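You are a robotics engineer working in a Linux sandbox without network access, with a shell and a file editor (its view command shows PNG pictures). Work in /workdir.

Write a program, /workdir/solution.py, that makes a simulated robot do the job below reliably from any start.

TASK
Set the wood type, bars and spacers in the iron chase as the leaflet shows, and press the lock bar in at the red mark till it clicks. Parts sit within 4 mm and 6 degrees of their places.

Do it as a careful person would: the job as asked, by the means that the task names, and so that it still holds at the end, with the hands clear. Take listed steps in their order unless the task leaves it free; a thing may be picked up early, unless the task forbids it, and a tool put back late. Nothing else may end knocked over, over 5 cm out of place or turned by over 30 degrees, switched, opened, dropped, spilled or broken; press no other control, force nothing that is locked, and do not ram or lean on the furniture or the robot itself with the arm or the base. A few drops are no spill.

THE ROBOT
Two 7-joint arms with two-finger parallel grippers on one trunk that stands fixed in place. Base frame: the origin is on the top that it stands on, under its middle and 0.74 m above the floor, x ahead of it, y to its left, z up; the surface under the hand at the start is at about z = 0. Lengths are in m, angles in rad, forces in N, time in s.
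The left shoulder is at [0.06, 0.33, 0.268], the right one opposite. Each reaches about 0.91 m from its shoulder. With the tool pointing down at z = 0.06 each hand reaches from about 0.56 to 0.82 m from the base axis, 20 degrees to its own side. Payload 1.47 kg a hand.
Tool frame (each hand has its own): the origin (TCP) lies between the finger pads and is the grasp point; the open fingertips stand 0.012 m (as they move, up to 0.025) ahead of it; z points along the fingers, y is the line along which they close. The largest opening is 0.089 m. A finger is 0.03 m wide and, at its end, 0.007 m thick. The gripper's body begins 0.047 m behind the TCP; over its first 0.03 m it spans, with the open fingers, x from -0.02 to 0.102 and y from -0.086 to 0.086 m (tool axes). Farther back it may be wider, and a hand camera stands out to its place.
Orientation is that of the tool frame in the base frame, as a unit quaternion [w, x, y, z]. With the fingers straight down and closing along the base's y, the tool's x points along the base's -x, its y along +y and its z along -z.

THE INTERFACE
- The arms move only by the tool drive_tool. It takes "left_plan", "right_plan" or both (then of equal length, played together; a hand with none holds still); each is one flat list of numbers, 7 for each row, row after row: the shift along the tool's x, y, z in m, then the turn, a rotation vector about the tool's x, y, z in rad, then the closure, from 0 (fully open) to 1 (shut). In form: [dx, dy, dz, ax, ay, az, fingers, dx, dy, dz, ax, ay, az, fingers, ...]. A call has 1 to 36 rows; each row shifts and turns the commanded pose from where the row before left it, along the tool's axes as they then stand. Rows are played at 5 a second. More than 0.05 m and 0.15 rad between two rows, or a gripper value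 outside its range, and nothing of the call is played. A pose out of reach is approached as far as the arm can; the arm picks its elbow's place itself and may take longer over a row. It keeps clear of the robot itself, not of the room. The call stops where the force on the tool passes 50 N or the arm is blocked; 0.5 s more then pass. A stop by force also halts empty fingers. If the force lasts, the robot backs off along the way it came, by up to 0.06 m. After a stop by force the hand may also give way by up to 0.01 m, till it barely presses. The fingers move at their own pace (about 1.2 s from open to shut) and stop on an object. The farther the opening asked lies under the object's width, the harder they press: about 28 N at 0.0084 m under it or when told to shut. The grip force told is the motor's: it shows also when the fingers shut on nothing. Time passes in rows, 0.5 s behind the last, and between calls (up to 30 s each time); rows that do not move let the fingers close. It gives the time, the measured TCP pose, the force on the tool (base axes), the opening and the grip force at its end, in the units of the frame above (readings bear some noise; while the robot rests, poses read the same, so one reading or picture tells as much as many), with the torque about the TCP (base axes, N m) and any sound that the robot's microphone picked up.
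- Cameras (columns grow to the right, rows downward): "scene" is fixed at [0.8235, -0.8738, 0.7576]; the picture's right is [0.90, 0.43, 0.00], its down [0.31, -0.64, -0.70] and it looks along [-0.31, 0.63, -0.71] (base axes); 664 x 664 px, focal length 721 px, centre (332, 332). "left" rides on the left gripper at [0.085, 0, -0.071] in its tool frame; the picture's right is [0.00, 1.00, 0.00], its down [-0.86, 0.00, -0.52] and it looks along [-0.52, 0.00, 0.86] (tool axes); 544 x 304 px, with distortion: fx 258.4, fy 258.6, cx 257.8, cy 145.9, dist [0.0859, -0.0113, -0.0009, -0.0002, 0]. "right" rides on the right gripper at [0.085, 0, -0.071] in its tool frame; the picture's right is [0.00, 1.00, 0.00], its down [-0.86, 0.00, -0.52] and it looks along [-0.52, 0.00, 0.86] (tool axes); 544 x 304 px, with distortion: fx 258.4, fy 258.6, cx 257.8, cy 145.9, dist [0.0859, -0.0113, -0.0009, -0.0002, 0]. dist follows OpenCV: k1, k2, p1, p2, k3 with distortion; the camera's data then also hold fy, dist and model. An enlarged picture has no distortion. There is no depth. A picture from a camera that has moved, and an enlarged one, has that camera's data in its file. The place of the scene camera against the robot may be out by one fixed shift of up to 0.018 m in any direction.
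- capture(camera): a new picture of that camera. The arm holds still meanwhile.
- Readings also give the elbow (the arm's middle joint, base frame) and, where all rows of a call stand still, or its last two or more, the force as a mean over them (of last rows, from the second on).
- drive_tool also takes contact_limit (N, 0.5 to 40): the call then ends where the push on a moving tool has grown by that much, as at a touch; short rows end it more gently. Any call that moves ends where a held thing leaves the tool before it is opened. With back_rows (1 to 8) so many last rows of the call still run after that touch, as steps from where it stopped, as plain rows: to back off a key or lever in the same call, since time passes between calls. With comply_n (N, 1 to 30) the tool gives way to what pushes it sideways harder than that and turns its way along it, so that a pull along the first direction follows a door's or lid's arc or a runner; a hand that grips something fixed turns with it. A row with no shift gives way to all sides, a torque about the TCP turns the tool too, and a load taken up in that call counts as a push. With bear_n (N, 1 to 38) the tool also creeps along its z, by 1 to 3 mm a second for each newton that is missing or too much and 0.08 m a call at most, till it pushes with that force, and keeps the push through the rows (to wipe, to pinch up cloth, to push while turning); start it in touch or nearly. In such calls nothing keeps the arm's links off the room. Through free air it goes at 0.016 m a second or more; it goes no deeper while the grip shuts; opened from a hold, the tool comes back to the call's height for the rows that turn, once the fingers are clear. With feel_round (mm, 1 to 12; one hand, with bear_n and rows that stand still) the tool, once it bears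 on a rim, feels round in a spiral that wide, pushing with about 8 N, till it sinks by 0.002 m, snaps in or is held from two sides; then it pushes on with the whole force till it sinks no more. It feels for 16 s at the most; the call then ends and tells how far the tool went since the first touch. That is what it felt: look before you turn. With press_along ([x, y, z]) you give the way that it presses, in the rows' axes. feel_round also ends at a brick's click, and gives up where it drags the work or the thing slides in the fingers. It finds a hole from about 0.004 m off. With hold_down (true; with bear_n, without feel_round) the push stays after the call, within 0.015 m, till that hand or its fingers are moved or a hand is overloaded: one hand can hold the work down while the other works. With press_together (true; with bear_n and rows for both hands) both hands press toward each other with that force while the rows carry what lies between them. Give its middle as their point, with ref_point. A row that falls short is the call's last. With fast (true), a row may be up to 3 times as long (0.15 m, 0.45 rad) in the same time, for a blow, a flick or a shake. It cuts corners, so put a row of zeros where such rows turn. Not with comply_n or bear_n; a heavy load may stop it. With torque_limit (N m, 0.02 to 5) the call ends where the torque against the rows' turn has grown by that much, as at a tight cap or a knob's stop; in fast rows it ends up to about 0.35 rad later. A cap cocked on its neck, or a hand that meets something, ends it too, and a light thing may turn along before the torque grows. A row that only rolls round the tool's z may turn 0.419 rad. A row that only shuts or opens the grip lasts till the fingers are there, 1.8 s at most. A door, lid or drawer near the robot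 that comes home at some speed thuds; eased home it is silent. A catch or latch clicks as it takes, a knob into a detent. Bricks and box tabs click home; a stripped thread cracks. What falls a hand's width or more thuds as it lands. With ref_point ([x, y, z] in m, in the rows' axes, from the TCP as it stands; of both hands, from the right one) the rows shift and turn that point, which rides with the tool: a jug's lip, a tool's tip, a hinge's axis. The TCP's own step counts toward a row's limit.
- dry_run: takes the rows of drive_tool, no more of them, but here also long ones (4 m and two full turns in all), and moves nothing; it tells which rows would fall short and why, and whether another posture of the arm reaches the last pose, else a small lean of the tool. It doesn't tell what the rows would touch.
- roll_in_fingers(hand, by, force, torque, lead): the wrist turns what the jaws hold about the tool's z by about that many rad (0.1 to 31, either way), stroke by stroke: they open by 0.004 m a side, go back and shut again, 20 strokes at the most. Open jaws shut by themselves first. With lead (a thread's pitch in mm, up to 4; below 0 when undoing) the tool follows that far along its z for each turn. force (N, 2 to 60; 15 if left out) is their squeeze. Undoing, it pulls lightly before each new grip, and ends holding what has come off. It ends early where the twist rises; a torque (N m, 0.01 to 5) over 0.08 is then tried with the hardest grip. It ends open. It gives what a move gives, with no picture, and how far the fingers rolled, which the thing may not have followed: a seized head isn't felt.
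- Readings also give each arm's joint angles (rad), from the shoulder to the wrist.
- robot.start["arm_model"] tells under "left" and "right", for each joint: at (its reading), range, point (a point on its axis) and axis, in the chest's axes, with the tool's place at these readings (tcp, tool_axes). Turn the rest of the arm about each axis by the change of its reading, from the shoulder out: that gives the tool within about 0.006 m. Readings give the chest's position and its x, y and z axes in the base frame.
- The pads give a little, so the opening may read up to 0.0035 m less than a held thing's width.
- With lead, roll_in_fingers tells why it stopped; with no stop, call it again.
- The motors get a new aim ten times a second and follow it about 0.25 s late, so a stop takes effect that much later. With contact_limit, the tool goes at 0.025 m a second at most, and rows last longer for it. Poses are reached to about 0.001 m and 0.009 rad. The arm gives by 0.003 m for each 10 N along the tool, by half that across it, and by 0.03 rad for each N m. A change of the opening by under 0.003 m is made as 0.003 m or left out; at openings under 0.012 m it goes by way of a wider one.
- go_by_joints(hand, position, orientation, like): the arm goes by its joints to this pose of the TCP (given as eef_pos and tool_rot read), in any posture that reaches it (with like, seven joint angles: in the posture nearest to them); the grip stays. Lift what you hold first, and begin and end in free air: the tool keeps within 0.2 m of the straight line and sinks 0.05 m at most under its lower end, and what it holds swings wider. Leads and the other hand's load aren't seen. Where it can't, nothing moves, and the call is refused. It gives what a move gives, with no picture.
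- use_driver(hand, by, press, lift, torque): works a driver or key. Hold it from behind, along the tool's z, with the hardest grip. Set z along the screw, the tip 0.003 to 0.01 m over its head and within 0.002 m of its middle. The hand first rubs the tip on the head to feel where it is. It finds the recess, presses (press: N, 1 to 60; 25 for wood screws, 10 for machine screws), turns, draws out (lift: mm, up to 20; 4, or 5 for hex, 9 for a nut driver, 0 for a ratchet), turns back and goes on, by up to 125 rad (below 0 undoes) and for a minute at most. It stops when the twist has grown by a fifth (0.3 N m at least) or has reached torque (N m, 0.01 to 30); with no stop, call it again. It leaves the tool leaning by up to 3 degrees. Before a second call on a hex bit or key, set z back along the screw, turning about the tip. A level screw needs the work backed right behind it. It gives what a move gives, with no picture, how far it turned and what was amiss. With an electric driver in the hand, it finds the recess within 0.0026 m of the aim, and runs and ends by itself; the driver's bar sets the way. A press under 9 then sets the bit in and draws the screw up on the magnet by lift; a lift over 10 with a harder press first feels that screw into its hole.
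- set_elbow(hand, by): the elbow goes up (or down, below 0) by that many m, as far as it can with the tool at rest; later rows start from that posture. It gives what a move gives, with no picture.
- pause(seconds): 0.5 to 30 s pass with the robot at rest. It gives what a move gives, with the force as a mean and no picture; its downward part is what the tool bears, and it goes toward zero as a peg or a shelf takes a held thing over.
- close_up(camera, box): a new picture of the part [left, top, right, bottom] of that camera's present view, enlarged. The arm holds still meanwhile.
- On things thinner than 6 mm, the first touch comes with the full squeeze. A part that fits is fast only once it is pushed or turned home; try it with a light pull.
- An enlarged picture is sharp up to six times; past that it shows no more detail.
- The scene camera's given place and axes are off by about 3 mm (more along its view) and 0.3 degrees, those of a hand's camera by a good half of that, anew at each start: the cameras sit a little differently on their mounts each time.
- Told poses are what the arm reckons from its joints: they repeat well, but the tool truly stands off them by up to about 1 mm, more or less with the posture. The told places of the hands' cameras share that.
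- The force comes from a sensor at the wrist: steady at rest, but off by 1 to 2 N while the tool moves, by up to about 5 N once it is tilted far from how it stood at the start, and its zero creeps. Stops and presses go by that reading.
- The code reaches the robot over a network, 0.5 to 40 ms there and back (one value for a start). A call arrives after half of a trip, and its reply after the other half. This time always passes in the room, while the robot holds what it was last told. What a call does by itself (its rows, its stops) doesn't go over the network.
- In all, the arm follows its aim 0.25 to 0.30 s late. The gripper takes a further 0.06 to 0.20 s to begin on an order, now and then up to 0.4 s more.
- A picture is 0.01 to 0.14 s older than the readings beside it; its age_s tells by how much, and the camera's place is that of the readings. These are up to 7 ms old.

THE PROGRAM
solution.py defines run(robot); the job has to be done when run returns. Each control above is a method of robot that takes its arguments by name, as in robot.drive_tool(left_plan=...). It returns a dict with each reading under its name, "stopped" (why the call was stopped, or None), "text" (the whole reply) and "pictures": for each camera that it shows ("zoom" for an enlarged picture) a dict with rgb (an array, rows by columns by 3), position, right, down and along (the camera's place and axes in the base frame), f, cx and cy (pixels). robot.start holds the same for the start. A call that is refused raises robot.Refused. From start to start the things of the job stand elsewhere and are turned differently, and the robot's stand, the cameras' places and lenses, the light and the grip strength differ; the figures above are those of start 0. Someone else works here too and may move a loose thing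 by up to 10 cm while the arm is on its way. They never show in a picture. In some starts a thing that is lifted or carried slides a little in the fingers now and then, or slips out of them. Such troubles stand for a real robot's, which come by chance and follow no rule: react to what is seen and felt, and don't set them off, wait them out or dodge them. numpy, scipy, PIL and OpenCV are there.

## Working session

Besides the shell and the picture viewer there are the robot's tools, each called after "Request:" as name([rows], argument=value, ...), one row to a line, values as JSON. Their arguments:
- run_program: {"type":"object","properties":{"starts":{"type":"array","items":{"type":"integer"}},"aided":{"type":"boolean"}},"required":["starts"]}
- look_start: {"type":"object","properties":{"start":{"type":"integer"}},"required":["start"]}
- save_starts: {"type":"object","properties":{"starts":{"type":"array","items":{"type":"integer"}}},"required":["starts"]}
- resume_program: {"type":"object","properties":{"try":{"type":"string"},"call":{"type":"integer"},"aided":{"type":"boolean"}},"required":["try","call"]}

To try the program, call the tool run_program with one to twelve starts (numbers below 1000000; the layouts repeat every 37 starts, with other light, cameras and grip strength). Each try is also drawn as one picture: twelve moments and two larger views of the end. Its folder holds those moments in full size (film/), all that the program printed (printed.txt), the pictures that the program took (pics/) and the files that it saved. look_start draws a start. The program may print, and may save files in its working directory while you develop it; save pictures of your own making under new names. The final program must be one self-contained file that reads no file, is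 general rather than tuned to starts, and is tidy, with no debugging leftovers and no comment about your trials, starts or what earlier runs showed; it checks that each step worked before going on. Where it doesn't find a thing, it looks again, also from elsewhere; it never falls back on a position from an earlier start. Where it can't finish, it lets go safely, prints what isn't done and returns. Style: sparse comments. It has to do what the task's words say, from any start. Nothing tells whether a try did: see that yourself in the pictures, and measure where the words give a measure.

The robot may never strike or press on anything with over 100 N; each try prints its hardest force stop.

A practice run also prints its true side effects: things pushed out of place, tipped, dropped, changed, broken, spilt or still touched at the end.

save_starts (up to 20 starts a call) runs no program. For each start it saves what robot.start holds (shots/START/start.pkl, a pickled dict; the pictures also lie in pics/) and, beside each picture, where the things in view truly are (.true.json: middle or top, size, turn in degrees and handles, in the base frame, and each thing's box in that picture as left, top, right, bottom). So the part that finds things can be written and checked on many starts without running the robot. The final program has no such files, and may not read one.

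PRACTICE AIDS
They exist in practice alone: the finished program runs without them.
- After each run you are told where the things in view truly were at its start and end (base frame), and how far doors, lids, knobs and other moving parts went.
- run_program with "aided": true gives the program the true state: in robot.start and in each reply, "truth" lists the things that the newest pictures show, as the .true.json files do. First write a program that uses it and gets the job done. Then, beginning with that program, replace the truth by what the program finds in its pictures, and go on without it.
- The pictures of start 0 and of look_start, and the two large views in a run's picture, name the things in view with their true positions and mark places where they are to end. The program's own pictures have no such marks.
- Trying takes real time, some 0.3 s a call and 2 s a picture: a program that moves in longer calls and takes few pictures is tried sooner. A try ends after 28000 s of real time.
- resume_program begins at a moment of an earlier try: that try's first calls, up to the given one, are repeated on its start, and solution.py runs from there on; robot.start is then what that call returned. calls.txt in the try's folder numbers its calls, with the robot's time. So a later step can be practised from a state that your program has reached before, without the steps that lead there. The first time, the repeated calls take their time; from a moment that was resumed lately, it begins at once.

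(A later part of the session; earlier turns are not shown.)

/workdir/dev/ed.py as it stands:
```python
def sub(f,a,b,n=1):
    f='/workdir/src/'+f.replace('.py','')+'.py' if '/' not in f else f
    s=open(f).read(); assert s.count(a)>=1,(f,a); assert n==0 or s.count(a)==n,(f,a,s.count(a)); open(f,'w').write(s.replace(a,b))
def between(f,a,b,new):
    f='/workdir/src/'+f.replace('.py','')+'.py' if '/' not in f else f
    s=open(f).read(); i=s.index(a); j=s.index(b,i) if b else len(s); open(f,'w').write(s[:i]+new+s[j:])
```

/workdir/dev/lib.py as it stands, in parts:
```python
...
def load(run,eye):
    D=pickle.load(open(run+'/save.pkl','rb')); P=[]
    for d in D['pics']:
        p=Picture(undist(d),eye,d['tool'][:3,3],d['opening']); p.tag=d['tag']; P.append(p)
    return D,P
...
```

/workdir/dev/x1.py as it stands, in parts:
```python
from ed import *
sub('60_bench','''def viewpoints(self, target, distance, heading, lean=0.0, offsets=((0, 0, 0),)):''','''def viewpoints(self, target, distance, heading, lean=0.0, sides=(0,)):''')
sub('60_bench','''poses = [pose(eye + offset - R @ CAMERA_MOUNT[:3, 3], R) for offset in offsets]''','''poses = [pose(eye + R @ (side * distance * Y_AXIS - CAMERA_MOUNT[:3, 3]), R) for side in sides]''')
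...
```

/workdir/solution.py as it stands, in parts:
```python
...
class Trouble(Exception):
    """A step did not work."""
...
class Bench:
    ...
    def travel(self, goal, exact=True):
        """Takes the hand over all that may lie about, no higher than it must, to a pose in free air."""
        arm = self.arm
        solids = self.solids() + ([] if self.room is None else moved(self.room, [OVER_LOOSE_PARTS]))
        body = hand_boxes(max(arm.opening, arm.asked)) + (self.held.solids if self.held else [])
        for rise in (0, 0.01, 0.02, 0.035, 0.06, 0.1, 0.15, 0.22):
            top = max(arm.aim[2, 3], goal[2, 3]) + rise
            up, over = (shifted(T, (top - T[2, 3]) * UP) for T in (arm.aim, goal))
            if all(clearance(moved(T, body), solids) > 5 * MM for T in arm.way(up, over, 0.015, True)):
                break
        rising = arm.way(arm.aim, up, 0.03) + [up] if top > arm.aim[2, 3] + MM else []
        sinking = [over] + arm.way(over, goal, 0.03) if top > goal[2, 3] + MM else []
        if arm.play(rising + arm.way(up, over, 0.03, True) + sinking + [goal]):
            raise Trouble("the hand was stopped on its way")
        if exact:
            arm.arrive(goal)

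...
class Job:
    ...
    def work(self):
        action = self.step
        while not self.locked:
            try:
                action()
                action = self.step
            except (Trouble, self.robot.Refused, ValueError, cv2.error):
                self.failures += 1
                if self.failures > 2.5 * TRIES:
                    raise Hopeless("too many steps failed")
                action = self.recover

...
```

Request:
run_program(starts=[20,21,22,23,24,25])

```text
start 20: the program ran to its end; ended at 948 s after 557 calls; force stops 0; side effects: none; picture: runs/033_start20/film.png
truly, at the start (base frame, m): furniture bar middle [0.342, -0.206, 0.018], turned -45.0 degrees; blank spacer middle [0.689, -0.34, 0.018], turned 115.0 degrees; poster letter o middle [0.871, -0.512, 0.021], turned -63.0 degrees; poster letter p middle [0.429, -0.18, 0.021], turned -45.0 degrees; poster letter e middle [0.387, -0.029, 0.021], turned -47.0 degrees; poster letter n middle [0.8, -0.475, 0.021], turned 109.0 degrees; blank spacer middle [0.678, -0.428, 0.018], turned -169.0 degrees; furniture bar middle [0.656, -0.503, 0.018], turned -45.0 degrees; poster letter s middle [0.483, -0.125, 0.021], turned -47.0 degrees; poster letter t middle [0.626, -0.402, 0.021], turned 133.0 degrees; poster letter u middle [0.556, -0.177, 0.021], turned -141.0 degrees; poster letter d middle [0.75, -0.387, 0.021], turned -97.0 degrees; poster letter i middle [0.332, -0.083, 0.021], turned -45.0 degrees; poster letter o middle [0.38, -0.132, 0.021], turned -45.0 degrees; furniture bar middle [0.295, -0.214, 0.018], turned -45.0 degrees; lock bar middle [0.558, -0.537, 0.018], turned 114.0 degrees
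truly, at the end (base frame, m): furniture bar middle [0.571, -0.263, 0.023], turned -45.0 degrees; blank spacer middle [0.504, -0.24, 0.023], turned -45.0 degrees; poster letter o middle [0.463, -0.285, 0.026], turned -45.0 degrees; poster letter p middle [0.557, -0.292, 0.026], turned -45.0 degrees; poster letter e middle [0.539, -0.275, 0.026], turned -45.0 degrees; poster letter n middle [0.521, -0.257, 0.026], turned -45.0 degrees; blank spacer middle [0.593, -0.328, 0.023], turned 135.0 degrees; furniture bar middle [0.528, -0.307, 0.023], turned -45.0 degrees; poster letter s middle [0.548, -0.37, 0.026], turned -45.0 degrees; poster letter t middle [0.53, -0.351, 0.026], turned -45.0 degrees; poster letter u middle [0.511, -0.333, 0.026], turned -45.0 degrees; poster letter d middle [0.492, -0.314, 0.026], turned -45.0 degrees; poster letter i middle [0.478, -0.299, 0.026], turned -45.0 degrees; poster letter o middle [0.576, -0.311, 0.026], turned -45.0 degrees; furniture bar middle [0.485, -0.35, 0.023], turned -45.0 degrees; lock bar middle [0.47, -0.364, 0.025], turned 135.0 degrees
The forme is set and the lock bar has clicked.

start 21: the program ran to its end; ended at 969 s after 572 calls; force stops 0; side effects: none; picture: runs/033_start21/film.png
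truly, at the start (base frame, m): furniture bar middle [0.331, -0.249, 0.018], turned -45.0 degrees; blank spacer middle [0.709, -0.422, 0.018], turned -47.0 degrees; poster letter o middle [0.805, -0.518, 0.021], turned -53.0 degrees; poster letter p middle [0.429, -0.25, 0.021], turned -45.0 degrees; poster letter e middle [0.342, -0.059, 0.021], turned -15.0 degrees; poster letter n middle [0.754, -0.6, 0.021], turned -117.0 degrees; blank spacer middle [0.728, -0.528, 0.018], turned -55.0 degrees; furniture bar middle [0.656, -0.574, 0.018], turned -45.0 degrees; poster letter s middle [0.479, -0.175, 0.021], turned -145.0 degrees; poster letter t middle [0.634, -0.482, 0.021], turned 178.0 degrees; poster letter u middle [0.273, -0.139, 0.021], turned -116.0 degrees; poster letter d middle [0.757, -0.47, 0.021], turned -42.0 degrees; poster letter i middle [0.331, -0.182, 0.021], turned -151.0 degrees; poster letter o middle [0.4, -0.158, 0.021], turned -56.0 degrees; furniture bar middle [0.295, -0.285, 0.018], turned -45.0 degrees; lock bar middle [0.593, -0.576, 0.02], turned 143.0 degrees
truly, at the end (base frame, m): furniture bar middle [0.571, -0.334, 0.023], turned -45.0 degrees; blank spacer middle [0.504, -0.311, 0.023], turned 135.0 degrees; poster letter o middle [0.463, -0.356, 0.026], turned -45.0 degrees; poster letter p middle [0.557, -0.363, 0.026], turned -45.0 degrees; poster letter e middle [0.539, -0.345, 0.026], turned -45.0 degrees; poster letter n middle [0.521, -0.328, 0.026], turned -45.0 degrees; blank spacer middle [0.593, -0.4, 0.023], turned -45.0 degrees; furniture bar middle [0.528, -0.378, 0.023], turned -45.0 degrees; poster letter s middle [0.548, -0.441, 0.026], turned -45.0 degrees; poster letter t middle [0.53, -0.423, 0.026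], turned -45.0 degrees; poster letter u middle [0.511, -0.404, 0.026], turned -45.0 degrees; poster letter d middle [0.492, -0.385, 0.026], turned -45.0 degrees; poster letter i middle [0.478, -0.371, 0.026], turned 135.0 degrees; poster letter o middle [0.576, -0.382, 0.026], turned -45.0 degrees; furniture bar middle [0.484, -0.421, 0.023], turned 135.0 degrees; lock bar middle [0.47, -0.435, 0.025], turned 135.0 degrees
The forme is set and the lock bar has clicked.

start 22: the program ran to its end; ended at 874 s after 530 calls; force stops 0; side effects: none; picture: runs/033_start22/film.png
truly, at the start (base frame, m): furniture bar middle [0.317, -0.226, 0.018], turned 148.0 degrees; blank spacer middle [0.709, -0.422, 0.018], turned -47.0 degrees; poster letter o middle [0.815, -0.585, 0.021], turned -74.0 degrees; poster letter p middle [0.429, -0.25, 0.021], turned -45.0 degrees; poster letter e middle [0.356, -0.04, 0.021], turned -81.0 degrees; poster letter n middle [0.751, -0.573, 0.021], turned -44.0 degrees; blank spacer middle [0.711, -0.546, 0.018], turned 108.0 degrees; furniture bar middle [0.656, -0.574, 0.018], turned -45.0 degrees; poster letter s middle [0.483, -0.196, 0.021], turned -47.0 degrees; poster letter t middle [0.651, -0.456, 0.021], turned 9.0 degrees; poster letter u middle [0.442, -0.169, 0.021], turned -59.0 degrees; poster letter d middle [0.757, -0.47, 0.021], turned -42.0 degrees; poster letter i middle [0.311, -0.144, 0.021], turned -121.0 degrees; poster letter o middle [0.38, -0.202, 0.021], turned -45.0 degrees; furniture bar middle [0.295, -0.285, 0.018], turned -45.0 degrees; lock bar middle [0.619, -0.622, 0.02], turned -33.0 degrees
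truly, at the end (base frame, m): furniture bar middle [0.484, -0.421, 0.023], turned 135.0 degrees; blank spacer middle [0.504, -0.311, 0.023], turned -45.0 degrees; poster letter o middle [0.463, -0.356, 0.026], turned 135.0 degrees; poster letter p middle [0.557, -0.364, 0.026], turned -45.0 degrees; poster letter e middle [0.539, -0.346, 0.026], turned -45.0 degrees; poster letter n middle [0.522, -0.328, 0.026], turned -45.0 degrees; blank spacer middle [0.593, -0.4, 0.023], turned 135.0 degrees; furniture bar middle [0.571, -0.334, 0.023], turned -45.0 degrees; poster letter s middle [0.548, -0.441, 0.026], turned -45.0 degrees; poster letter t middle [0.529, -0.423, 0.026], turned -45.0 degrees; poster letter u middle [0.511, -0.404, 0.026], turned -45.0 degrees; poster letter d middle [0.492, -0.385, 0.026], turned -45.0 degrees; poster letter i middle [0.477, -0.371, 0.026], turned -45.0 degrees; poster letter o middle [0.576, -0.383, 0.026], turned -45.0 degrees; furniture bar middle [0.528, -0.378, 0.023], turned -45.0 degrees; lock bar middle [0.47, -0.435, 0.025], turned -45.0 degrees
The forme is set and the lock bar has clicked.

start 23: the program ran to its end; ended at 991 s after 566 calls; force stops 0; side effects: none; picture: runs/033_start23/film.png
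truly, at the start (base frame, m): furniture bar middle [0.331, -0.249, 0.018], turned -45.0 degrees; blank spacer middle [0.709, -0.422, 0.018], turned -47.0 degrees; poster letter o middle [0.835, -0.541, 0.021], turned 162.0 degrees; poster letter p middle [0.44, -0.24, 0.021], turned -64.0 degrees; poster letter e middle [0.373, -0.059, 0.021], turned -165.0 degrees; poster letter n middle [0.775, -0.619, 0.021], turned -10.0 degrees; blank spacer middle [0.675, -0.524, 0.018], turned -45.0 degrees; furniture bar middle [0.656, -0.574, 0.018], turned -45.0 degrees; poster letter s middle [0.499, -0.183, 0.021], turned -99.0 degrees; poster letter t middle [0.644, -0.462, 0.021], turned -129.0 degrees; poster letter u middle [0.443, -0.126, 0.021], turned -57.0 degrees; poster letter d middle [0.767, -0.469, 0.021], turned 7.0 degrees; poster letter i middle [0.31, -0.083, 0.021], turned -69.0 degrees; poster letter o middle [0.374, -0.192, 0.021], turned 135.0 degrees; furniture bar middle [0.295, -0.285, 0.018], turned -45.0 degrees; lock bar middle [0.585, -0.577, 0.02], turned 127.0 degrees
truly, at the end (base frame, m): furniture bar middle [0.571, -0.334, 0.023], turned -45.0 degrees; blank spacer middle [0.504, -0.31, 0.023], turned 135.0 degrees; poster letter o middle [0.463, -0.356, 0.026], turned 135.0 degrees; poster letter p middle [0.557, -0.363, 0.026], turned -45.0 degrees; poster letter e middle [0.539, -0.345, 0.026], turned -45.0 degrees; poster letter n middle [0.521, -0.327, 0.026], turned -45.0 degrees; blank spacer middle [0.593, -0.399, 0.023], turned -45.0 degrees; furniture bar middle [0.528, -0.377, 0.023], turned 135.0 degrees; poster letter s middle [0.548, -0.441, 0.026], turned -45.0 degrees; poster letter t middle [0.53, -0.423, 0.026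], turned -45.0 degrees; poster letter u middle [0.511, -0.405, 0.026], turned -45.0 degrees; poster letter d middle [0.492, -0.385, 0.026], turned -45.0 degrees; poster letter i middle [0.477, -0.37, 0.026], turned -45.0 degrees; poster letter o middle [0.576, -0.382, 0.026], turned -45.0 degrees; furniture bar middle [0.484, -0.421, 0.023], turned 135.0 degrees; lock bar middle [0.47, -0.435, 0.025], turned 135.0 degrees
The forme is set and the lock bar has clicked.

start 24: the program ran to its end; ended at 934 s after 547 calls; force stops 0; side effects: none; picture: runs/033_start24/film.png
truly, at the start (base frame, m): furniture bar middle [0.331, -0.178, 0.018], turned -45.0 degrees; blank spacer middle [0.699, -0.32, 0.018], turned -168.0 degrees; poster letter o middle [0.837, -0.53, 0.021], turned 56.0 degrees; poster letter p middle [0.448, -0.182, 0.021], turned 113.0 degrees; poster letter e middle [0.416, -0.03, 0.021], turned 114.0 degrees; poster letter n middle [0.726, -0.474, 0.021], turned 54.0 degrees; blank spacer middle [0.685, -0.433, 0.018], turned -43.0 degrees; furniture bar middle [0.656, -0.503, 0.018], turned -45.0 degrees; poster letter s middle [0.483, -0.125, 0.021], turned -47.0 degrees; poster letter t middle [0.639, -0.378, 0.021], turned -107.0 degrees; poster letter u middle [0.239, -0.093, 0.021], turned 179.0 degrees; poster letter d middle [0.757, -0.4, 0.021], turned -42.0 degrees; poster letter i middle [0.332, -0.049, 0.021], turned -149.0 degrees; poster letter o middle [0.38, -0.132, 0.021], turned -45.0 degrees; furniture bar middle [0.295, -0.214, 0.018], turned -45.0 degrees; lock bar middle [0.589, -0.565, 0.017], turned -51.0 degrees
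truly, at the end (base frame, m): furniture bar middle [0.528, -0.307, 0.023], turned -45.0 degrees; blank spacer middle [0.504, -0.24, 0.023], turned 135.0 degrees; poster letter o middle [0.463, -0.285, 0.026], turned -45.0 degrees; poster letter p middle [0.557, -0.293, 0.026], turned -45.0 degrees; poster letter e middle [0.539, -0.275, 0.026], turned -45.0 degrees; poster letter n middle [0.521, -0.257, 0.026], turned 135.0 degrees; blank spacer middle [0.593, -0.329, 0.023], turned 135.0 degrees; furniture bar middle [0.571, -0.263, 0.023], turned -45.0 degrees; poster letter s middle [0.548, -0.37, 0.026], turned -45.0 degrees; poster letter t middle [0.529, -0.352, 0.026], turned -45.0 degrees; poster letter u middle [0.511, -0.333, 0.026], turned -45.0 degrees; poster letter d middle [0.492, -0.314, 0.026], turned -45.0 degrees; poster letter i middle [0.477, -0.3, 0.026], turned 135.0 degrees; poster letter o middle [0.576, -0.312, 0.026], turned 135.0 degrees; furniture bar middle [0.484, -0.35, 0.023], turned 135.0 degrees; lock bar middle [0.47, -0.364, 0.025], turned -45.0 degrees
The forme is set and the lock bar has clicked.

start 25: the program ran to its end; ended at 886 s after 537 calls; force stops 0; side effects: none; picture: runs/033_start25/film.png
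truly, at the start (base frame, m): furniture bar middle [0.331, -0.249, 0.018], turned -45.0 degrees; blank spacer middle [0.687, -0.411, 0.018], turned -135.0 degrees; poster letter o middle [0.805, -0.518, 0.021], turned -53.0 degrees; poster letter p middle [0.414, -0.233, 0.021], turned -97.0 degrees; poster letter e middle [0.324, -0.016, 0.018], turned 86.0 degrees; poster letter n middle [0.751, -0.573, 0.021], turned -44.0 degrees; blank spacer middle [0.717, -0.537, 0.018], turned 44.0 degrees; furniture bar middle [0.638, -0.543, 0.018], turned 130.0 degrees; poster letter s middle [0.483, -0.196, 0.021], turned -47.0 degrees; poster letter t middle [0.655, -0.477, 0.021], turned -45.0 degrees; poster letter u middle [0.4, -0.117, 0.021], turned -120.0 degrees; poster letter d middle [0.751, -0.448, 0.021], turned -54.0 degrees; poster letter i middle [0.315, -0.117, 0.021], turned -44.0 degrees; poster letter o middle [0.346, -0.198, 0.021], turned -169.0 degrees; furniture bar middle [0.295, -0.285, 0.018], turned -45.0 degrees; lock bar middle [0.62, -0.61, 0.02], turned -45.0 degrees
truly, at the end (base frame, m): furniture bar middle [0.528, -0.377, 0.023], turned -45.0 degrees; blank spacer middle [0.504, -0.311, 0.023], turned -45.0 degrees; poster letter o middle [0.463, -0.356, 0.026], turned -45.0 degrees; poster letter p middle [0.557, -0.363, 0.026], turned -45.0 degrees; poster letter e middle [0.539, -0.346, 0.026], turned -45.0 degrees; poster letter n middle [0.521, -0.328, 0.026], turned -45.0 degrees; blank spacer middle [0.593, -0.4, 0.023], turned -45.0 degrees; furniture bar middle [0.571, -0.334, 0.023], turned 135.0 degrees; poster letter s middle [0.548, -0.441, 0.026], turned -45.0 degrees; poster letter t middle [0.53, -0.422, 0.026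], turned -45.0 degrees; poster letter u middle [0.511, -0.404, 0.026], turned -45.0 degrees; poster letter d middle [0.492, -0.385, 0.026], turned -45.0 degrees; poster letter i middle [0.478, -0.37, 0.026], turned -45.0 degrees; poster letter o middle [0.576, -0.382, 0.026], turned 135.0 degrees; furniture bar middle [0.484, -0.42, 0.023], turned -45.0 degrees; lock bar middle [0.47, -0.435, 0.025], turned -45.0 degrees
The forme is set and the lock bar has clicked.
```

```bash
cd /workdir/dev; ls ../runs/033_start20 ../runs/033_start20/film | tr '\n' ' '; cat > endv.py <<'E'
import sys,glob,cv2,numpy as np
ims=[]
for r in sorted(glob.glob('/workdir/runs/%s*'%sys.argv[1])):
    im=cv2.imread(r+'/film.png')[600:,640:]; cv2.putText(im,r.split('_')[-1],(5,18),0,0.7,(255,255,255),2); ims.append(im)
while len(ims)%3: ims.append(ims[0]*0)
cv2.imwrite('o.png',np.vstack([np.hstack(ims[i:i+3]) for i in range(0,len(ims),3)]))
E
python3 endv.py 033; python3 - <<'E'
import json,glob
f=sorted(glob.glob('/workdir/shots/0/pics/*scene*.true.json'))[0]
d=json.load(open(f)); d=d if isinstance(d,list) else d.get('things',d)
print(); print([ (t['name'],t.get('centre')) for t in d if 'letter' not in t['name'] and 'bar' not in t['name'] and 'spacer' not in t['name']], list(d[0]))
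E
grep -h "chase \[" ../runs/032*/log.txt | cut -c1-60
```

```text
../runs/033_start20: calls.txt film film.png pics printed.txt solution.py  ../runs/033_start20/film: 00_0s.png 01_48s.png 02_77s.png 03_114s.png 04_162s.png 05_238s.png 06_295s.png 07_416s.png 08_589s.png 09_768s.png 10_855s.png 11_948s.png 
[] ['name', 'centre', 'size', 'yaw', 'tilt', 'foot_top_z', 'box']
#22 chase [ 519.7 -314.9   14.9] -44.98 eye [ 0.5 -1.8  0.8]
#22 chase [ 520.4 -314.8   14.3] -44.99 eye [ 0.8 -1.9 -4.5]
#22 chase [ 519.7 -314.4   13.9] -45.02 eye [-2.3 -0.7 -2.1]
#22 chase [ 520.1 -384.9   14.2] -45.07 eye [-0.5 -0.4 -2.5]
#26 chase [ 520.  -386.1   14.4] -45.00 eye [-0.7 -1.5 -2.5]
#22 chase [ 519.1 -314.4   13.6] -45.03 eye [ 0.9 -0.1  0.4]
#23 chase [ 519.7 -314.4   14. ] -44.90 eye [ 1.4 -2.5 -2.6]
#22 chase [ 519.5 -314.6   14.1] -44.94 eye [-1.1 -2.5  0.8]
```

View /workdir/dev/o.png

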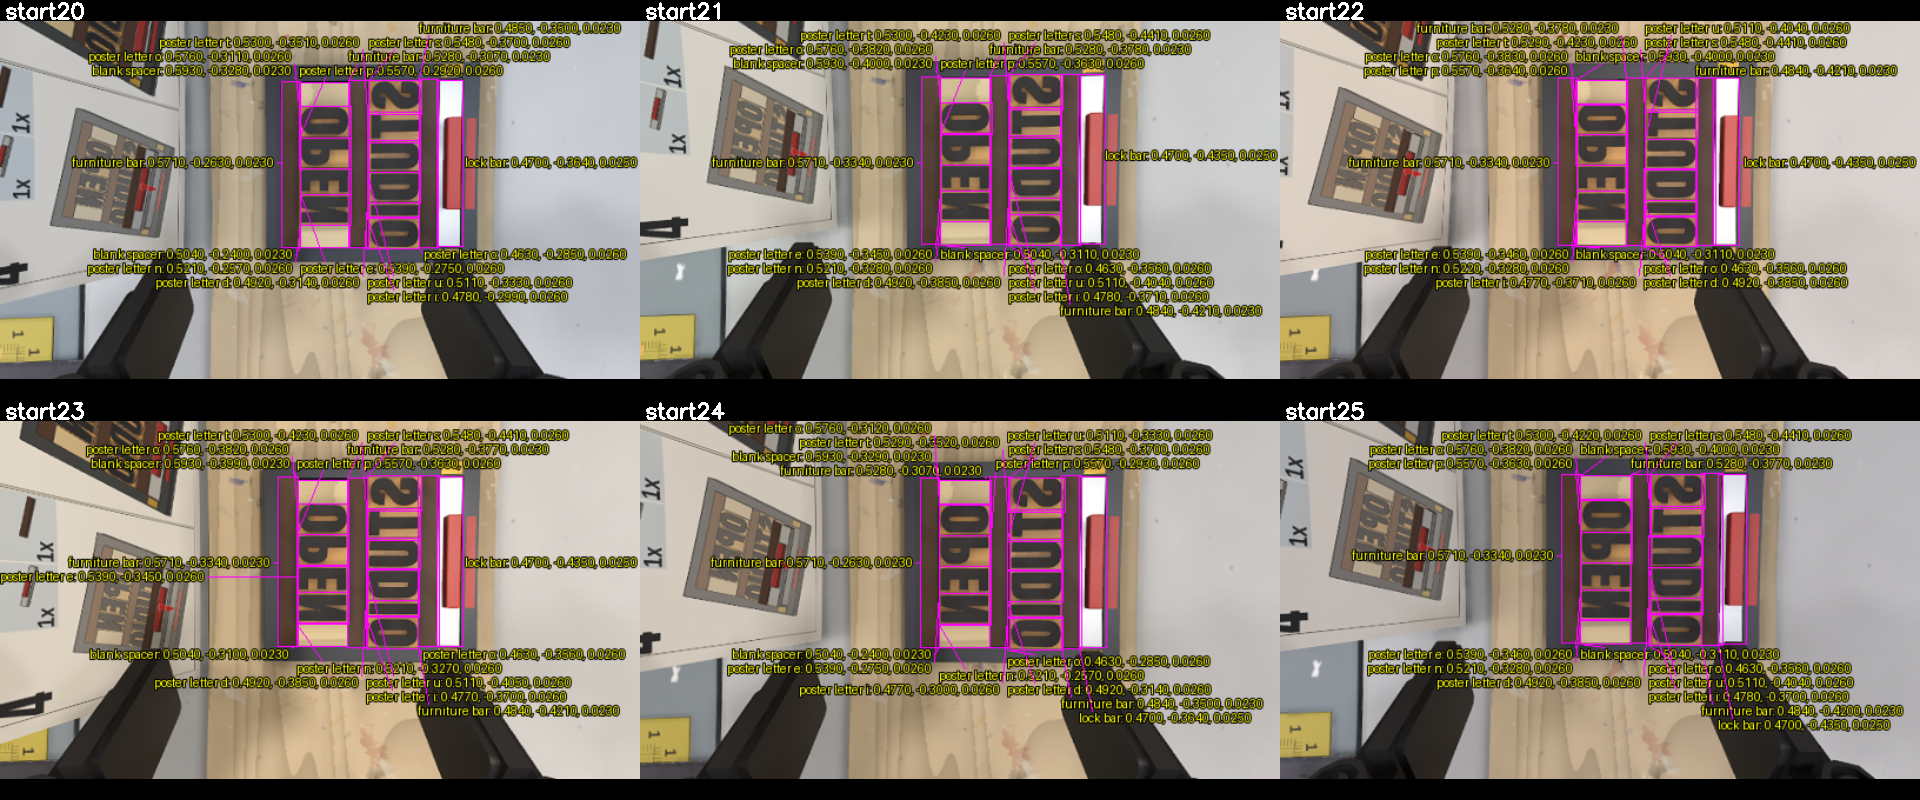

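```bash
cd /workdir/dev; python3 - <<'E'
from ed import *
sub('60_bench','raise Trouble("the hand was stopped on its way")','''raise Trouble(f"a move was cut short ({arm.reply['stopped']})")''')
sub('80_job','''            except (Trouble, self.robot.Refused, ValueError, cv2.error):
                self.failures += 1
''','''            except (Trouble, self.robot.Refused, ValueError, cv2.error) as reason:
                print(f"Setback: {reason}.")
                self.failures += 1
''')
E
python3 build.py final; diff final_v1.py ../solution.py; cp ../solution.py final_v2.py; md5sum ../solution.py
```

```text
1958 lines
1081c1081
<             raise Trouble("the hand was stopped on its way")
---
>             raise Trouble(f"a move was cut short ({arm.reply['stopped']})")
1922c1922,1923
<             except (Trouble, self.robot.Refused, ValueError, cv2.error):
---
>             except (Trouble, self.robot.Refused, ValueError, cv2.error) as reason:
>                 print(f"Setback: {reason}.")
e73887dd16353d9e938608ddceff8447  ../solution.py
```

Request:
run_program(starts=[26,27,28,29,30,31])

```text
start 26: the program ran to its end; ended at 933 s after 550 calls; force stops 0; side effects: none; picture: runs/034_start26/film.png
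truly, at the start (base frame, m): furniture bar middle [0.331, -0.178, 0.018], turned -45.0 degrees; blank spacer middle [0.708, -0.325, 0.018], turned -113.0 degrees; poster letter o middle [0.808, -0.496, 0.021], turned -8.0 degrees; poster letter p middle [0.409, -0.175, 0.021], turned -57.0 degrees; poster letter e middle [0.407, -0.028, 0.021], turned -10.0 degrees; poster letter n middle [0.795, -0.585, 0.021], turned 82.0 degrees; blank spacer middle [0.711, -0.464, 0.018], turned -132.0 degrees; furniture bar middle [0.656, -0.503, 0.018], turned -45.0 degrees; poster letter s middle [0.483, -0.125, 0.021], turned -47.0 degrees; poster letter t middle [0.658, -0.428, 0.021], turned 144.0 degrees; poster letter u middle [0.435, -0.077, 0.021], turned -41.0 degrees; poster letter d middle [0.774, -0.407, 0.021], turned -30.0 degrees; poster letter i middle [0.332, -0.083, 0.021], turned -45.0 degrees; poster letter o middle [0.38, -0.132, 0.021], turned -45.0 degrees; furniture bar middle [0.295, -0.214, 0.018], turned -45.0 degrees; lock bar middle [0.572, -0.551, 0.019], turned -107.0 degrees
truly, at the end (base frame, m): furniture bar middle [0.528, -0.306, 0.023], turned 135.0 degrees; blank spacer middle [0.504, -0.24, 0.023], turned -45.0 degrees; poster letter o middle [0.463, -0.285, 0.026], turned -45.0 degrees; poster letter p middle [0.557, -0.293, 0.026], turned -45.0 degrees; poster letter e middle [0.539, -0.275, 0.026], turned -45.0 degrees; poster letter n middle [0.522, -0.257, 0.026], turned 135.0 degrees; blank spacer middle [0.594, -0.329, 0.023], turned -45.0 degrees; furniture bar middle [0.571, -0.264, 0.023], turned -45.0 degrees; poster letter s middle [0.548, -0.37, 0.026], turned -45.0 degrees; poster letter t middle [0.53, -0.352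, 0.026], turned -45.0 degrees; poster letter u middle [0.511, -0.333, 0.026], turned -45.0 degrees; poster letter d middle [0.492, -0.314, 0.026], turned -45.0 degrees; poster letter i middle [0.478, -0.3, 0.026], turned -45.0 degrees; poster letter o middle [0.576, -0.312, 0.026], turned -45.0 degrees; furniture bar middle [0.485, -0.35, 0.023], turned -45.0 degrees; lock bar middle [0.47, -0.364, 0.025], turned -45.0 degrees
The forme is set and the lock bar has clicked.

start 27: the program ran to its end; ended at 999 s after 583 calls; force stops 0; side effects: none; picture: runs/034_start27/film.png
truly, at the start (base frame, m): furniture bar middle [0.331, -0.178, 0.018], turned -45.0 degrees; blank spacer middle [0.709, -0.351, 0.018], turned -47.0 degrees; poster letter o middle [0.834, -0.486, 0.021], turned 12.0 degrees; poster letter p middle [0.422, -0.194, 0.021], turned 178.0 degrees; poster letter e middle [0.387, -0.029, 0.021], turned -47.0 degrees; poster letter n middle [0.75, -0.576, 0.021], turned -10.0 degrees; blank spacer middle [0.703, -0.454, 0.018], turned -39.0 degrees; furniture bar middle [0.656, -0.503, 0.018], turned -45.0 degrees; poster letter s middle [0.484, -0.1, 0.021], turned -62.0 degrees; poster letter t middle [0.627, -0.398, 0.021], turned 169.0 degrees; poster letter u middle [0.251, -0.094, 0.021], turned 40.0 degrees; poster letter d middle [0.757, -0.4, 0.021], turned -42.0 degrees; poster letter i middle [0.286, -0.037, 0.021], turned -111.0 degrees; poster letter o middle [0.361, -0.148, 0.021], turned 39.0 degrees; furniture bar middle [0.283, -0.25, 0.017], turned 176.0 degrees; lock bar middle [0.565, -0.525, 0.02], turned 157.0 degrees
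truly, at the end (base frame, m): furniture bar middle [0.527, -0.307, 0.023], turned -45.0 degrees; blank spacer middle [0.504, -0.24, 0.023], turned -45.0 degrees; poster letter o middle [0.463, -0.285, 0.026], turned 135.0 degrees; poster letter p middle [0.557, -0.293, 0.026], turned -45.0 degrees; poster letter e middle [0.539, -0.275, 0.026], turned -45.0 degrees; poster letter n middle [0.521, -0.257, 0.026], turned -45.0 degrees; blank spacer middle [0.593, -0.329, 0.023], turned -45.0 degrees; furniture bar middle [0.571, -0.263, 0.023], turned -45.0 degrees; poster letter s middle [0.548, -0.371, 0.026], turned -45.0 degrees; poster letter t middle [0.529, -0.352, 0.026], turned -45.0 degrees; poster letter u middle [0.511, -0.334, 0.026], turned -45.0 degrees; poster letter d middle [0.492, -0.315, 0.026], turned -45.0 degrees; poster letter i middle [0.478, -0.3, 0.026], turned -45.0 degrees; poster letter o middle [0.575, -0.312, 0.026], turned -45.0 degrees; furniture bar middle [0.485, -0.35, 0.023], turned 135.0 degrees; lock bar middle [0.47, -0.364, 0.025], turned 135.0 degrees
The forme is set and the lock bar has clicked.

start 28: the program ran to its end; ended at 1177 s after 709 calls; force stops 0; side effects: none; picture: runs/034_start28/film.png
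truly, at the start (base frame, m): furniture bar middle [0.354, -0.227, 0.018], turned -44.0 degrees; blank spacer middle [0.709, -0.351, 0.018], turned -47.0 degrees; poster letter o middle [0.805, -0.448, 0.021], turned -53.0 degrees; poster letter p middle [0.442, -0.182, 0.021], turned 98.0 degrees; poster letter e middle [0.387, -0.029, 0.021], turned -47.0 degrees; poster letter n middle [0.835, -0.503, 0.021], turned -155.0 degrees; blank spacer middle [0.703, -0.454, 0.018], turned -39.0 degrees; furniture bar middle [0.656, -0.503, 0.018], turned -45.0 degrees; poster letter s middle [0.483, -0.125, 0.021], turned -47.0 degrees; poster letter t middle [0.674, -0.414, 0.021], turned -25.0 degrees; poster letter u middle [0.276, -0.076, 0.021], turned 163.0 degrees; poster letter d middle [0.757, -0.4, 0.021], turned -42.0 degrees; poster letter i middle [0.332, -0.083, 0.021], turned -45.0 degrees; poster letter o middle [0.356, -0.139, 0.021], turned -82.0 degrees; furniture bar middle [0.295, -0.214, 0.018], turned -45.0 degrees; lock bar middle [0.62, -0.54, 0.02], turned -45.0 degrees
truly, at the end (base frame, m): furniture bar middle [0.528, -0.307, 0.023], turned -45.0 degrees; blank spacer middle [0.593, -0.329, 0.023], turned 136.0 degrees; poster letter o middle [0.463, -0.285, 0.026], turned 135.0 degrees; poster letter p middle [0.557, -0.293, 0.026], turned -45.0 degrees; poster letter e middle [0.539, -0.275, 0.026], turned -45.0 degrees; poster letter n middle [0.521, -0.257, 0.026], turned -45.0 degrees; blank spacer middle [0.504, -0.24, 0.023], turned -45.0 degrees; furniture bar middle [0.484, -0.35, 0.023], turned -45.0 degrees; poster letter s middle [0.547, -0.37, 0.026], turned -45.0 degrees; poster letter t middle [0.529, -0.351, 0.026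], turned -45.0 degrees; poster letter u middle [0.511, -0.333, 0.026], turned -45.0 degrees; poster letter d middle [0.492, -0.314, 0.026], turned -45.0 degrees; poster letter i middle [0.477, -0.3, 0.026], turned -45.0 degrees; poster letter o middle [0.576, -0.312, 0.026], turned 135.0 degrees; furniture bar middle [0.571, -0.264, 0.023], turned -45.0 degrees; lock bar middle [0.47, -0.364, 0.025], turned -45.0 degrees
Setback: the bar met something in the chase.
Setback: the spacer met something in the chase.
The forme is set and the lock bar has clicked.

start 29: the program ran to its end; ended at 902 s after 536 calls; force stops 0; side effects: none; picture: runs/034_start29/film.png
truly, at the start (base frame, m): furniture bar middle [0.331, -0.249, 0.018], turned -45.0 degrees; blank spacer middle [0.709, -0.422, 0.018], turned -47.0 degrees; poster letter o middle [0.859, -0.609, 0.018], turned 113.0 degrees; poster letter p middle [0.438, -0.239, 0.021], turned 102.0 degrees; poster letter e middle [0.4, -0.09, 0.021], turned 56.0 degrees; poster letter n middle [0.771, -0.663, 0.021], turned -179.0 degrees; blank spacer middle [0.699, -0.543, 0.018], turned -141.0 degrees; furniture bar middle [0.656, -0.574, 0.018], turned -45.0 degrees; poster letter s middle [0.479, -0.177, 0.021], turned 131.0 degrees; poster letter t middle [0.655, -0.477, 0.021], turned -45.0 degrees; poster letter u middle [0.315, -0.045, 0.021], turned 94.0 degrees; poster letter d middle [0.757, -0.47, 0.021], turned -42.0 degrees; poster letter i middle [0.339, -0.129, 0.021], turned -118.0 degrees; poster letter o middle [0.38, -0.202, 0.021], turned -45.0 degrees; furniture bar middle [0.295, -0.285, 0.018], turned -45.0 degrees; lock bar middle [0.62, -0.61, 0.02], turned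 -45.0 degrees
truly, at the end (base frame, m): furniture bar middle [0.571, -0.334, 0.023], turned -45.0 degrees; blank spacer middle [0.504, -0.31, 0.023], turned -45.0 degrees; poster letter o middle [0.463, -0.356, 0.026], turned 135.0 degrees; poster letter p middle [0.557, -0.363, 0.026], turned -45.0 degrees; poster letter e middle [0.539, -0.345, 0.026], turned -45.0 degrees; poster letter n middle [0.521, -0.327, 0.026], turned -45.0 degrees; blank spacer middle [0.593, -0.399, 0.023], turned 135.0 degrees; furniture bar middle [0.528, -0.377, 0.023], turned 135.0 degrees; poster letter s middle [0.547, -0.441, 0.026], turned -45.0 degrees; poster letter t middle [0.529, -0.422, 0.026], turned -45.0 degrees; poster letter u middle [0.511, -0.404, 0.026], turned -45.0 degrees; poster letter d middle [0.492, -0.385, 0.026], turned -45.0 degrees; poster letter i middle [0.478, -0.37, 0.026], turned -45.0 degrees; poster letter o middle [0.576, -0.382, 0.026], turned -45.0 degrees; furniture bar middle [0.484, -0.421, 0.023], turned 135.0 degrees; lock bar middle [0.47, -0.435, 0.025], turned -45.0 degrees
The forme is set and the lock bar has clicked.

start 30: the program ran to its end; ended at 982 s after 560 calls; force stops 0; side effects: none; picture: runs/034_start30/film.png
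truly, at the start (base frame, m): furniture bar middle [0.296, -0.214, 0.018], turned -45.0 degrees; blank spacer middle [0.674, -0.387, 0.018], turned -47.0 degrees; poster letter o middle [0.795, -0.512, 0.021], turned -156.0 degrees; poster letter p middle [0.393, -0.215, 0.021], turned -45.0 degrees; poster letter e middle [0.314, -0.091, 0.021], turned 137.0 degrees; poster letter n middle [0.734, -0.587, 0.021], turned -140.0 degrees; blank spacer middle [0.668, -0.489, 0.018], turned -39.0 degrees; furniture bar middle [0.621, -0.539, 0.018], turned -45.0 degrees; poster letter s middle [0.448, -0.161, 0.021], turned -47.0 degrees; poster letter t middle [0.6, -0.45, 0.021], turned 3.0 degrees; poster letter u middle [0.199, -0.041, 0.013], turned -95.0 degrees; poster letter d middle [0.722, -0.435, 0.021], turned -42.0 degrees; poster letter i middle [0.239, -0.107, 0.021], turned -86.0 degrees; poster letter o middle [0.34, -0.139, 0.021], turned 6.0 degrees; furniture bar middle [0.26, -0.25, 0.018], turned -45.0 degrees; lock bar middle [0.568, -0.602, 0.02], turned 118.0 degrees
truly, at the end (base frame, m): furniture bar middle [0.493, -0.342, 0.023], turned 135.0 degrees; blank spacer middle [0.469, -0.275, 0.023], turned -45.0 degrees; poster letter o middle [0.427, -0.321, 0.026], turned 135.0 degrees; poster letter p middle [0.522, -0.328, 0.026], turned -45.0 degrees; poster letter e middle [0.504, -0.31, 0.026], turned -45.0 degrees; poster letter n middle [0.486, -0.292, 0.026], turned -45.0 degrees; blank spacer middle [0.558, -0.365, 0.023], turned 135.0 degrees; furniture bar middle [0.536, -0.299, 0.023], turned -45.0 degrees; poster letter s middle [0.513, -0.406, 0.026], turned -45.0 degrees; poster letter t middle [0.495, -0.388, 0.026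], turned -44.0 degrees; poster letter u middle [0.476, -0.369, 0.026], turned -45.0 degrees; poster letter d middle [0.457, -0.35, 0.026], turned -45.0 degrees; poster letter i middle [0.442, -0.336, 0.026], turned -45.0 degrees; poster letter o middle [0.541, -0.347, 0.026], turned 135.0 degrees; furniture bar middle [0.449, -0.385, 0.023], turned -45.0 degrees; lock bar middle [0.435, -0.4, 0.025], turned 135.0 degrees
Setback: the O is no longer where it was.
The forme is set and the lock bar has clicked.

start 31: the program ran to its end; ended at 963 s after 579 calls; force stops 0; side effects: none; picture: runs/034_start31/film.png
truly, at the start (base frame, m): furniture bar middle [0.331, -0.249, 0.018], turned -45.0 degrees; blank spacer middle [0.709, -0.422, 0.018], turned -47.0 degrees; poster letter o middle [0.819, -0.52, 0.021], turned 132.0 degrees; poster letter p middle [0.445, -0.251, 0.021], turned -153.0 degrees; poster letter e middle [0.38, -0.065, 0.021], turned 39.0 degrees; poster letter n middle [0.751, -0.573, 0.021], turned -44.0 degrees; blank spacer middle [0.703, -0.525, 0.018], turned -39.0 degrees; furniture bar middle [0.656, -0.574, 0.018], turned -45.0 degrees; poster letter s middle [0.503, -0.192, 0.021], turned -82.0 degrees; poster letter t middle [0.663, -0.479, 0.021], turned 75.0 degrees; poster letter u middle [0.272, -0.131, 0.021], turned 170.0 degrees; poster letter d middle [0.757, -0.47, 0.021], turned -42.0 degrees; poster letter i middle [0.318, -0.079, 0.021], turned -112.0 degrees; poster letter o middle [0.364, -0.179, 0.021], turned 6.0 degrees; furniture bar middle [0.266, -0.272, 0.018], turned -48.0 degrees; lock bar middle [0.62, -0.61, 0.02], turned -45.0 degrees
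truly, at the end (base frame, m): furniture bar middle [0.528, -0.378, 0.023], turned 135.0 degrees; blank spacer middle [0.504, -0.311, 0.023], turned 135.0 degrees; poster letter o middle [0.463, -0.356, 0.026], turned 135.0 degrees; poster letter p middle [0.557, -0.364, 0.026], turned -45.0 degrees; poster letter e middle [0.539, -0.346, 0.026], turned -44.0 degrees; poster letter n middle [0.521, -0.328, 0.026], turned 135.0 degrees; blank spacer middle [0.594, -0.4, 0.023], turned -45.0 degrees; furniture bar middle [0.571, -0.334, 0.023], turned -45.0 degrees; poster letter s middle [0.548, -0.441, 0.026], turned -45.0 degrees; poster letter t middle [0.529, -0.423, 0.026], turned -45.0 degrees; poster letter u middle [0.511, -0.404, 0.026], turned -45.0 degrees; poster letter d middle [0.492, -0.385, 0.026], turned -45.0 degrees; poster letter i middle [0.477, -0.37, 0.026], turned -45.0 degrees; poster letter o middle [0.576, -0.383, 0.026], turned 135.0 degrees; furniture bar middle [0.484, -0.421, 0.023], turned -45.0 degrees; lock bar middle [0.47, -0.435, 0.025], turned -45.0 degrees
Setback: a move was cut short (stopped in row 19 (right hand): the held thing left the tool; the commanded pose is now the measured one).
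Setback: a move was cut short (stopped in row 16 (right hand): the held thing left the tool; the commanded pose is now the measured one).
Setback: a move was cut short (stopped in row 13 (right hand): the held thing left the tool; the commanded pose is now the measured one).
The forme is set and the lock bar has clicked.
```

```bash
cd /workdir; md5sum solution.py dev/final_v2.py; ls runs/034_start28/pics | wc -l; ls runs/034_start28/pics | grep png | head -70 | tr '\n' ' '; echo; awk '$4!="drive_tool"{printf "%s(%s):%s ", $1,$2,substr($4,1,2)}' runs/034_start28/calls.txt | cut -c1-1500; cd dev; python3 endv.py 034
```

```text
e73887dd16353d9e938608ddceff8447  solution.py
e73887dd16353d9e938608ddceff8447  dev/final_v2.py
330
000_left.png 000_right.png 000_scene.png 004_zoom.png 006_zoom.png 009_zoom.png 011_zoom.png 014_zoom.png 018_zoom.png 020_zoom.png 021_zoom.png 031_zoom.png 033_zoom.png 036_zoom.png 038_zoom.png 041_zoom.png 043_zoom.png 047_zoom.png 049_zoom.png 053_zoom.png 055_zoom.png 058_zoom.png 065_zoom.png 084_zoom.png 087_zoom.png 089_zoom.png 091_zoom.png 094_zoom.png 096_zoom.png 098_zoom.png 110_zoom.png 113_zoom.png 115_zoom.png 122_zoom.png 134_zoom.png 136_zoom.png 138_zoom.png 141_zoom.png 143_zoom.png 145_zoom.png 147_zoom.png 154_zoom.png 171_zoom.png 173_zoom.png 175_zoom.png 178_zoom.png 186_zoom.png 196_zoom.png 208_zoom.png 210_zoom.png 212_zoom.png 215_zoom.png 217_zoom.png 219_zoom.png 221_zoom.png 223_zoom.png 226_zoom.png 236_zoom.png 239_zoom.png 246_zoom.png 252_zoom.png 266_zoom.png 268_zoom.png 270_zoom.png 272_zoom.png 275_zoom.png 285_zoom.png 287_zoom.png 290_zoom.png 296_zoom.png 
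3(11.2):cl 5(15.9):cl 7(17.8):cl 9(22.3):cl 11(26.3):cl 14(35.4):cl 16(38.7):cl 17(38.7):cl 24(54.2):cl 26(56.3):cl 28(61.4):cl 30(63.3):cl 32(68.8):cl 34(70.7):cl 36(76.8):go 37(76.8):cl 39(78.8):cl 41(87.4):go 42(87.4):cl 44(88.9):cl 46(92.9):cl 52(101.9):cl 67(129.2):cl 69(130.9):cl 71(133.0):cl 73(134.5):cl 75(139.2):cl 77(140.7):cl 79(144.9):cl 89(165.8):cl 91(167.3):cl 93(170.8):cl 99(180.0):cl 109(198.4):cl 111(200.4):cl 113(208.0):cl 115(209.5):cl 117(212.2):cl 119(213.8):cl 121(216.8):cl 127(226.1):cl 142(253.6):cl 144(255.3):cl 146(258.2):cl 148(260.5):cl 155(285.2):cl 164(300.0):cl 175(317.7):cl 177(319.6):cl 179(323.4):cl 181(324.9):cl 183(328.6):cl 185(330.2):cl 187(333.9):cl 189(335.5):cl 191(344.7):cl 201(362.8):cl 203(364.3):cl 209(383.2):cl 215(392.6):cl 228(413.6):cl 230(415.1):cl 232(419.2):cl 234(421.2):cl 236(429.7):cl 246(448.8):cl 248(450.4):cl 250(453.1):cl 256(462.5):cl 269(482.2):cl 271(483.9):cl 273(487.2):cl 275(488.7):cl 277(492.1):cl 283(501.5):cl 296(520.7):cl 298(522.3):cl 300(525.2):cl 302(526.7):cl 304(530.6):cl 310(544.1):cl 323(564.9):go 324(564.9):cl 326(566.4):cl 328(569.6):cl 330(571.1):cl 332(574.8):cl 339(587.0):cl 352(606.4):cl 354(607.9):cl 362(624.9):cl 364(626.5):cl 366(629.9):cl 368(631.6):cl 374(648.6):cl 380(657.4):cl 394(683.2):cl 396(684.7):cl 398(687.1):cl 400(688.6):cl 402(692.0):cl 412(711.8):cl 422(730.0):cl 424(731.5):cl 426(733.9):cl 432(743.5):cl 447(771.6):cl 449(773.1):cl 451(779.2):cl 453(780.8):cl 455(789.5):cl 465(
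```

View /workdir/runs/034_start28/film.png

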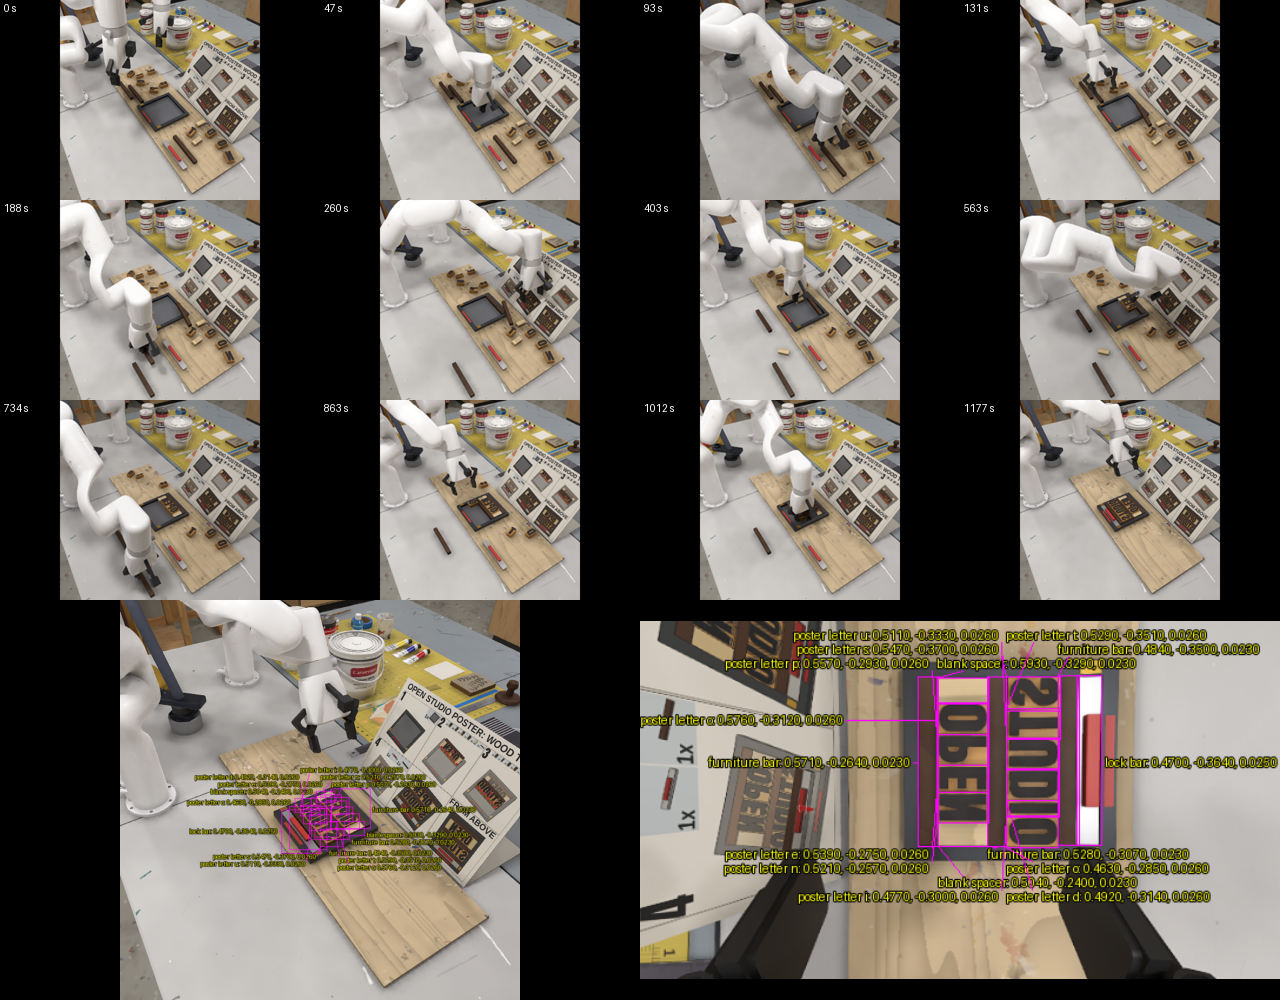

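```bash
cd /workdir/dev; cat > mz.py <<'E'
import sys,cv2,numpy as np
run=sys.argv[1]; ims=[]
for n in sys.argv[2:]:
    im=cv2.imread('/workdir/runs/%s/pics/%03d_zoom.png'%(run,int(n))); s=min(480/im.shape[1],330/im.shape[0]); im=cv2.resize(im,None,fx=s,fy=s,interpolation=cv2.INTER_AREA)
    o=np.zeros((330,480,3),np.uint8); o[:im.shape[0],:im.shape[1]]=im[:330,:480]; cv2.putText(o,n,(5,22),0,0.8,(0,255,255),2); ims.append(o)
while len(ims)%4: ims.append(ims[0]*0)
cv2.imwrite('o1.png',np.vstack([np.hstack(ims[i:i+4]) for i in range(0,len(ims),4)]))
E
python3 mz.py 034_start28 58 65 84 87 89 91 94 96 110 113 122 134; sed -n 46,67p ../runs/034_start28/calls.txt | awk '{printf "%s:%s ", $1,$2}'
```

```text
46:92.9 47:93.6 48:96.1 49:97.5 50:99.0 51:101.9 52:101.9 53:102.7 54:104.6 55:106.3 56:107.2 57:108.7 58:110.1 59:111.5 60:112.8 61:116.5 62:119.8 63:122.1 64:123.0 65:124.3 66:129.2 67:129.2 
```

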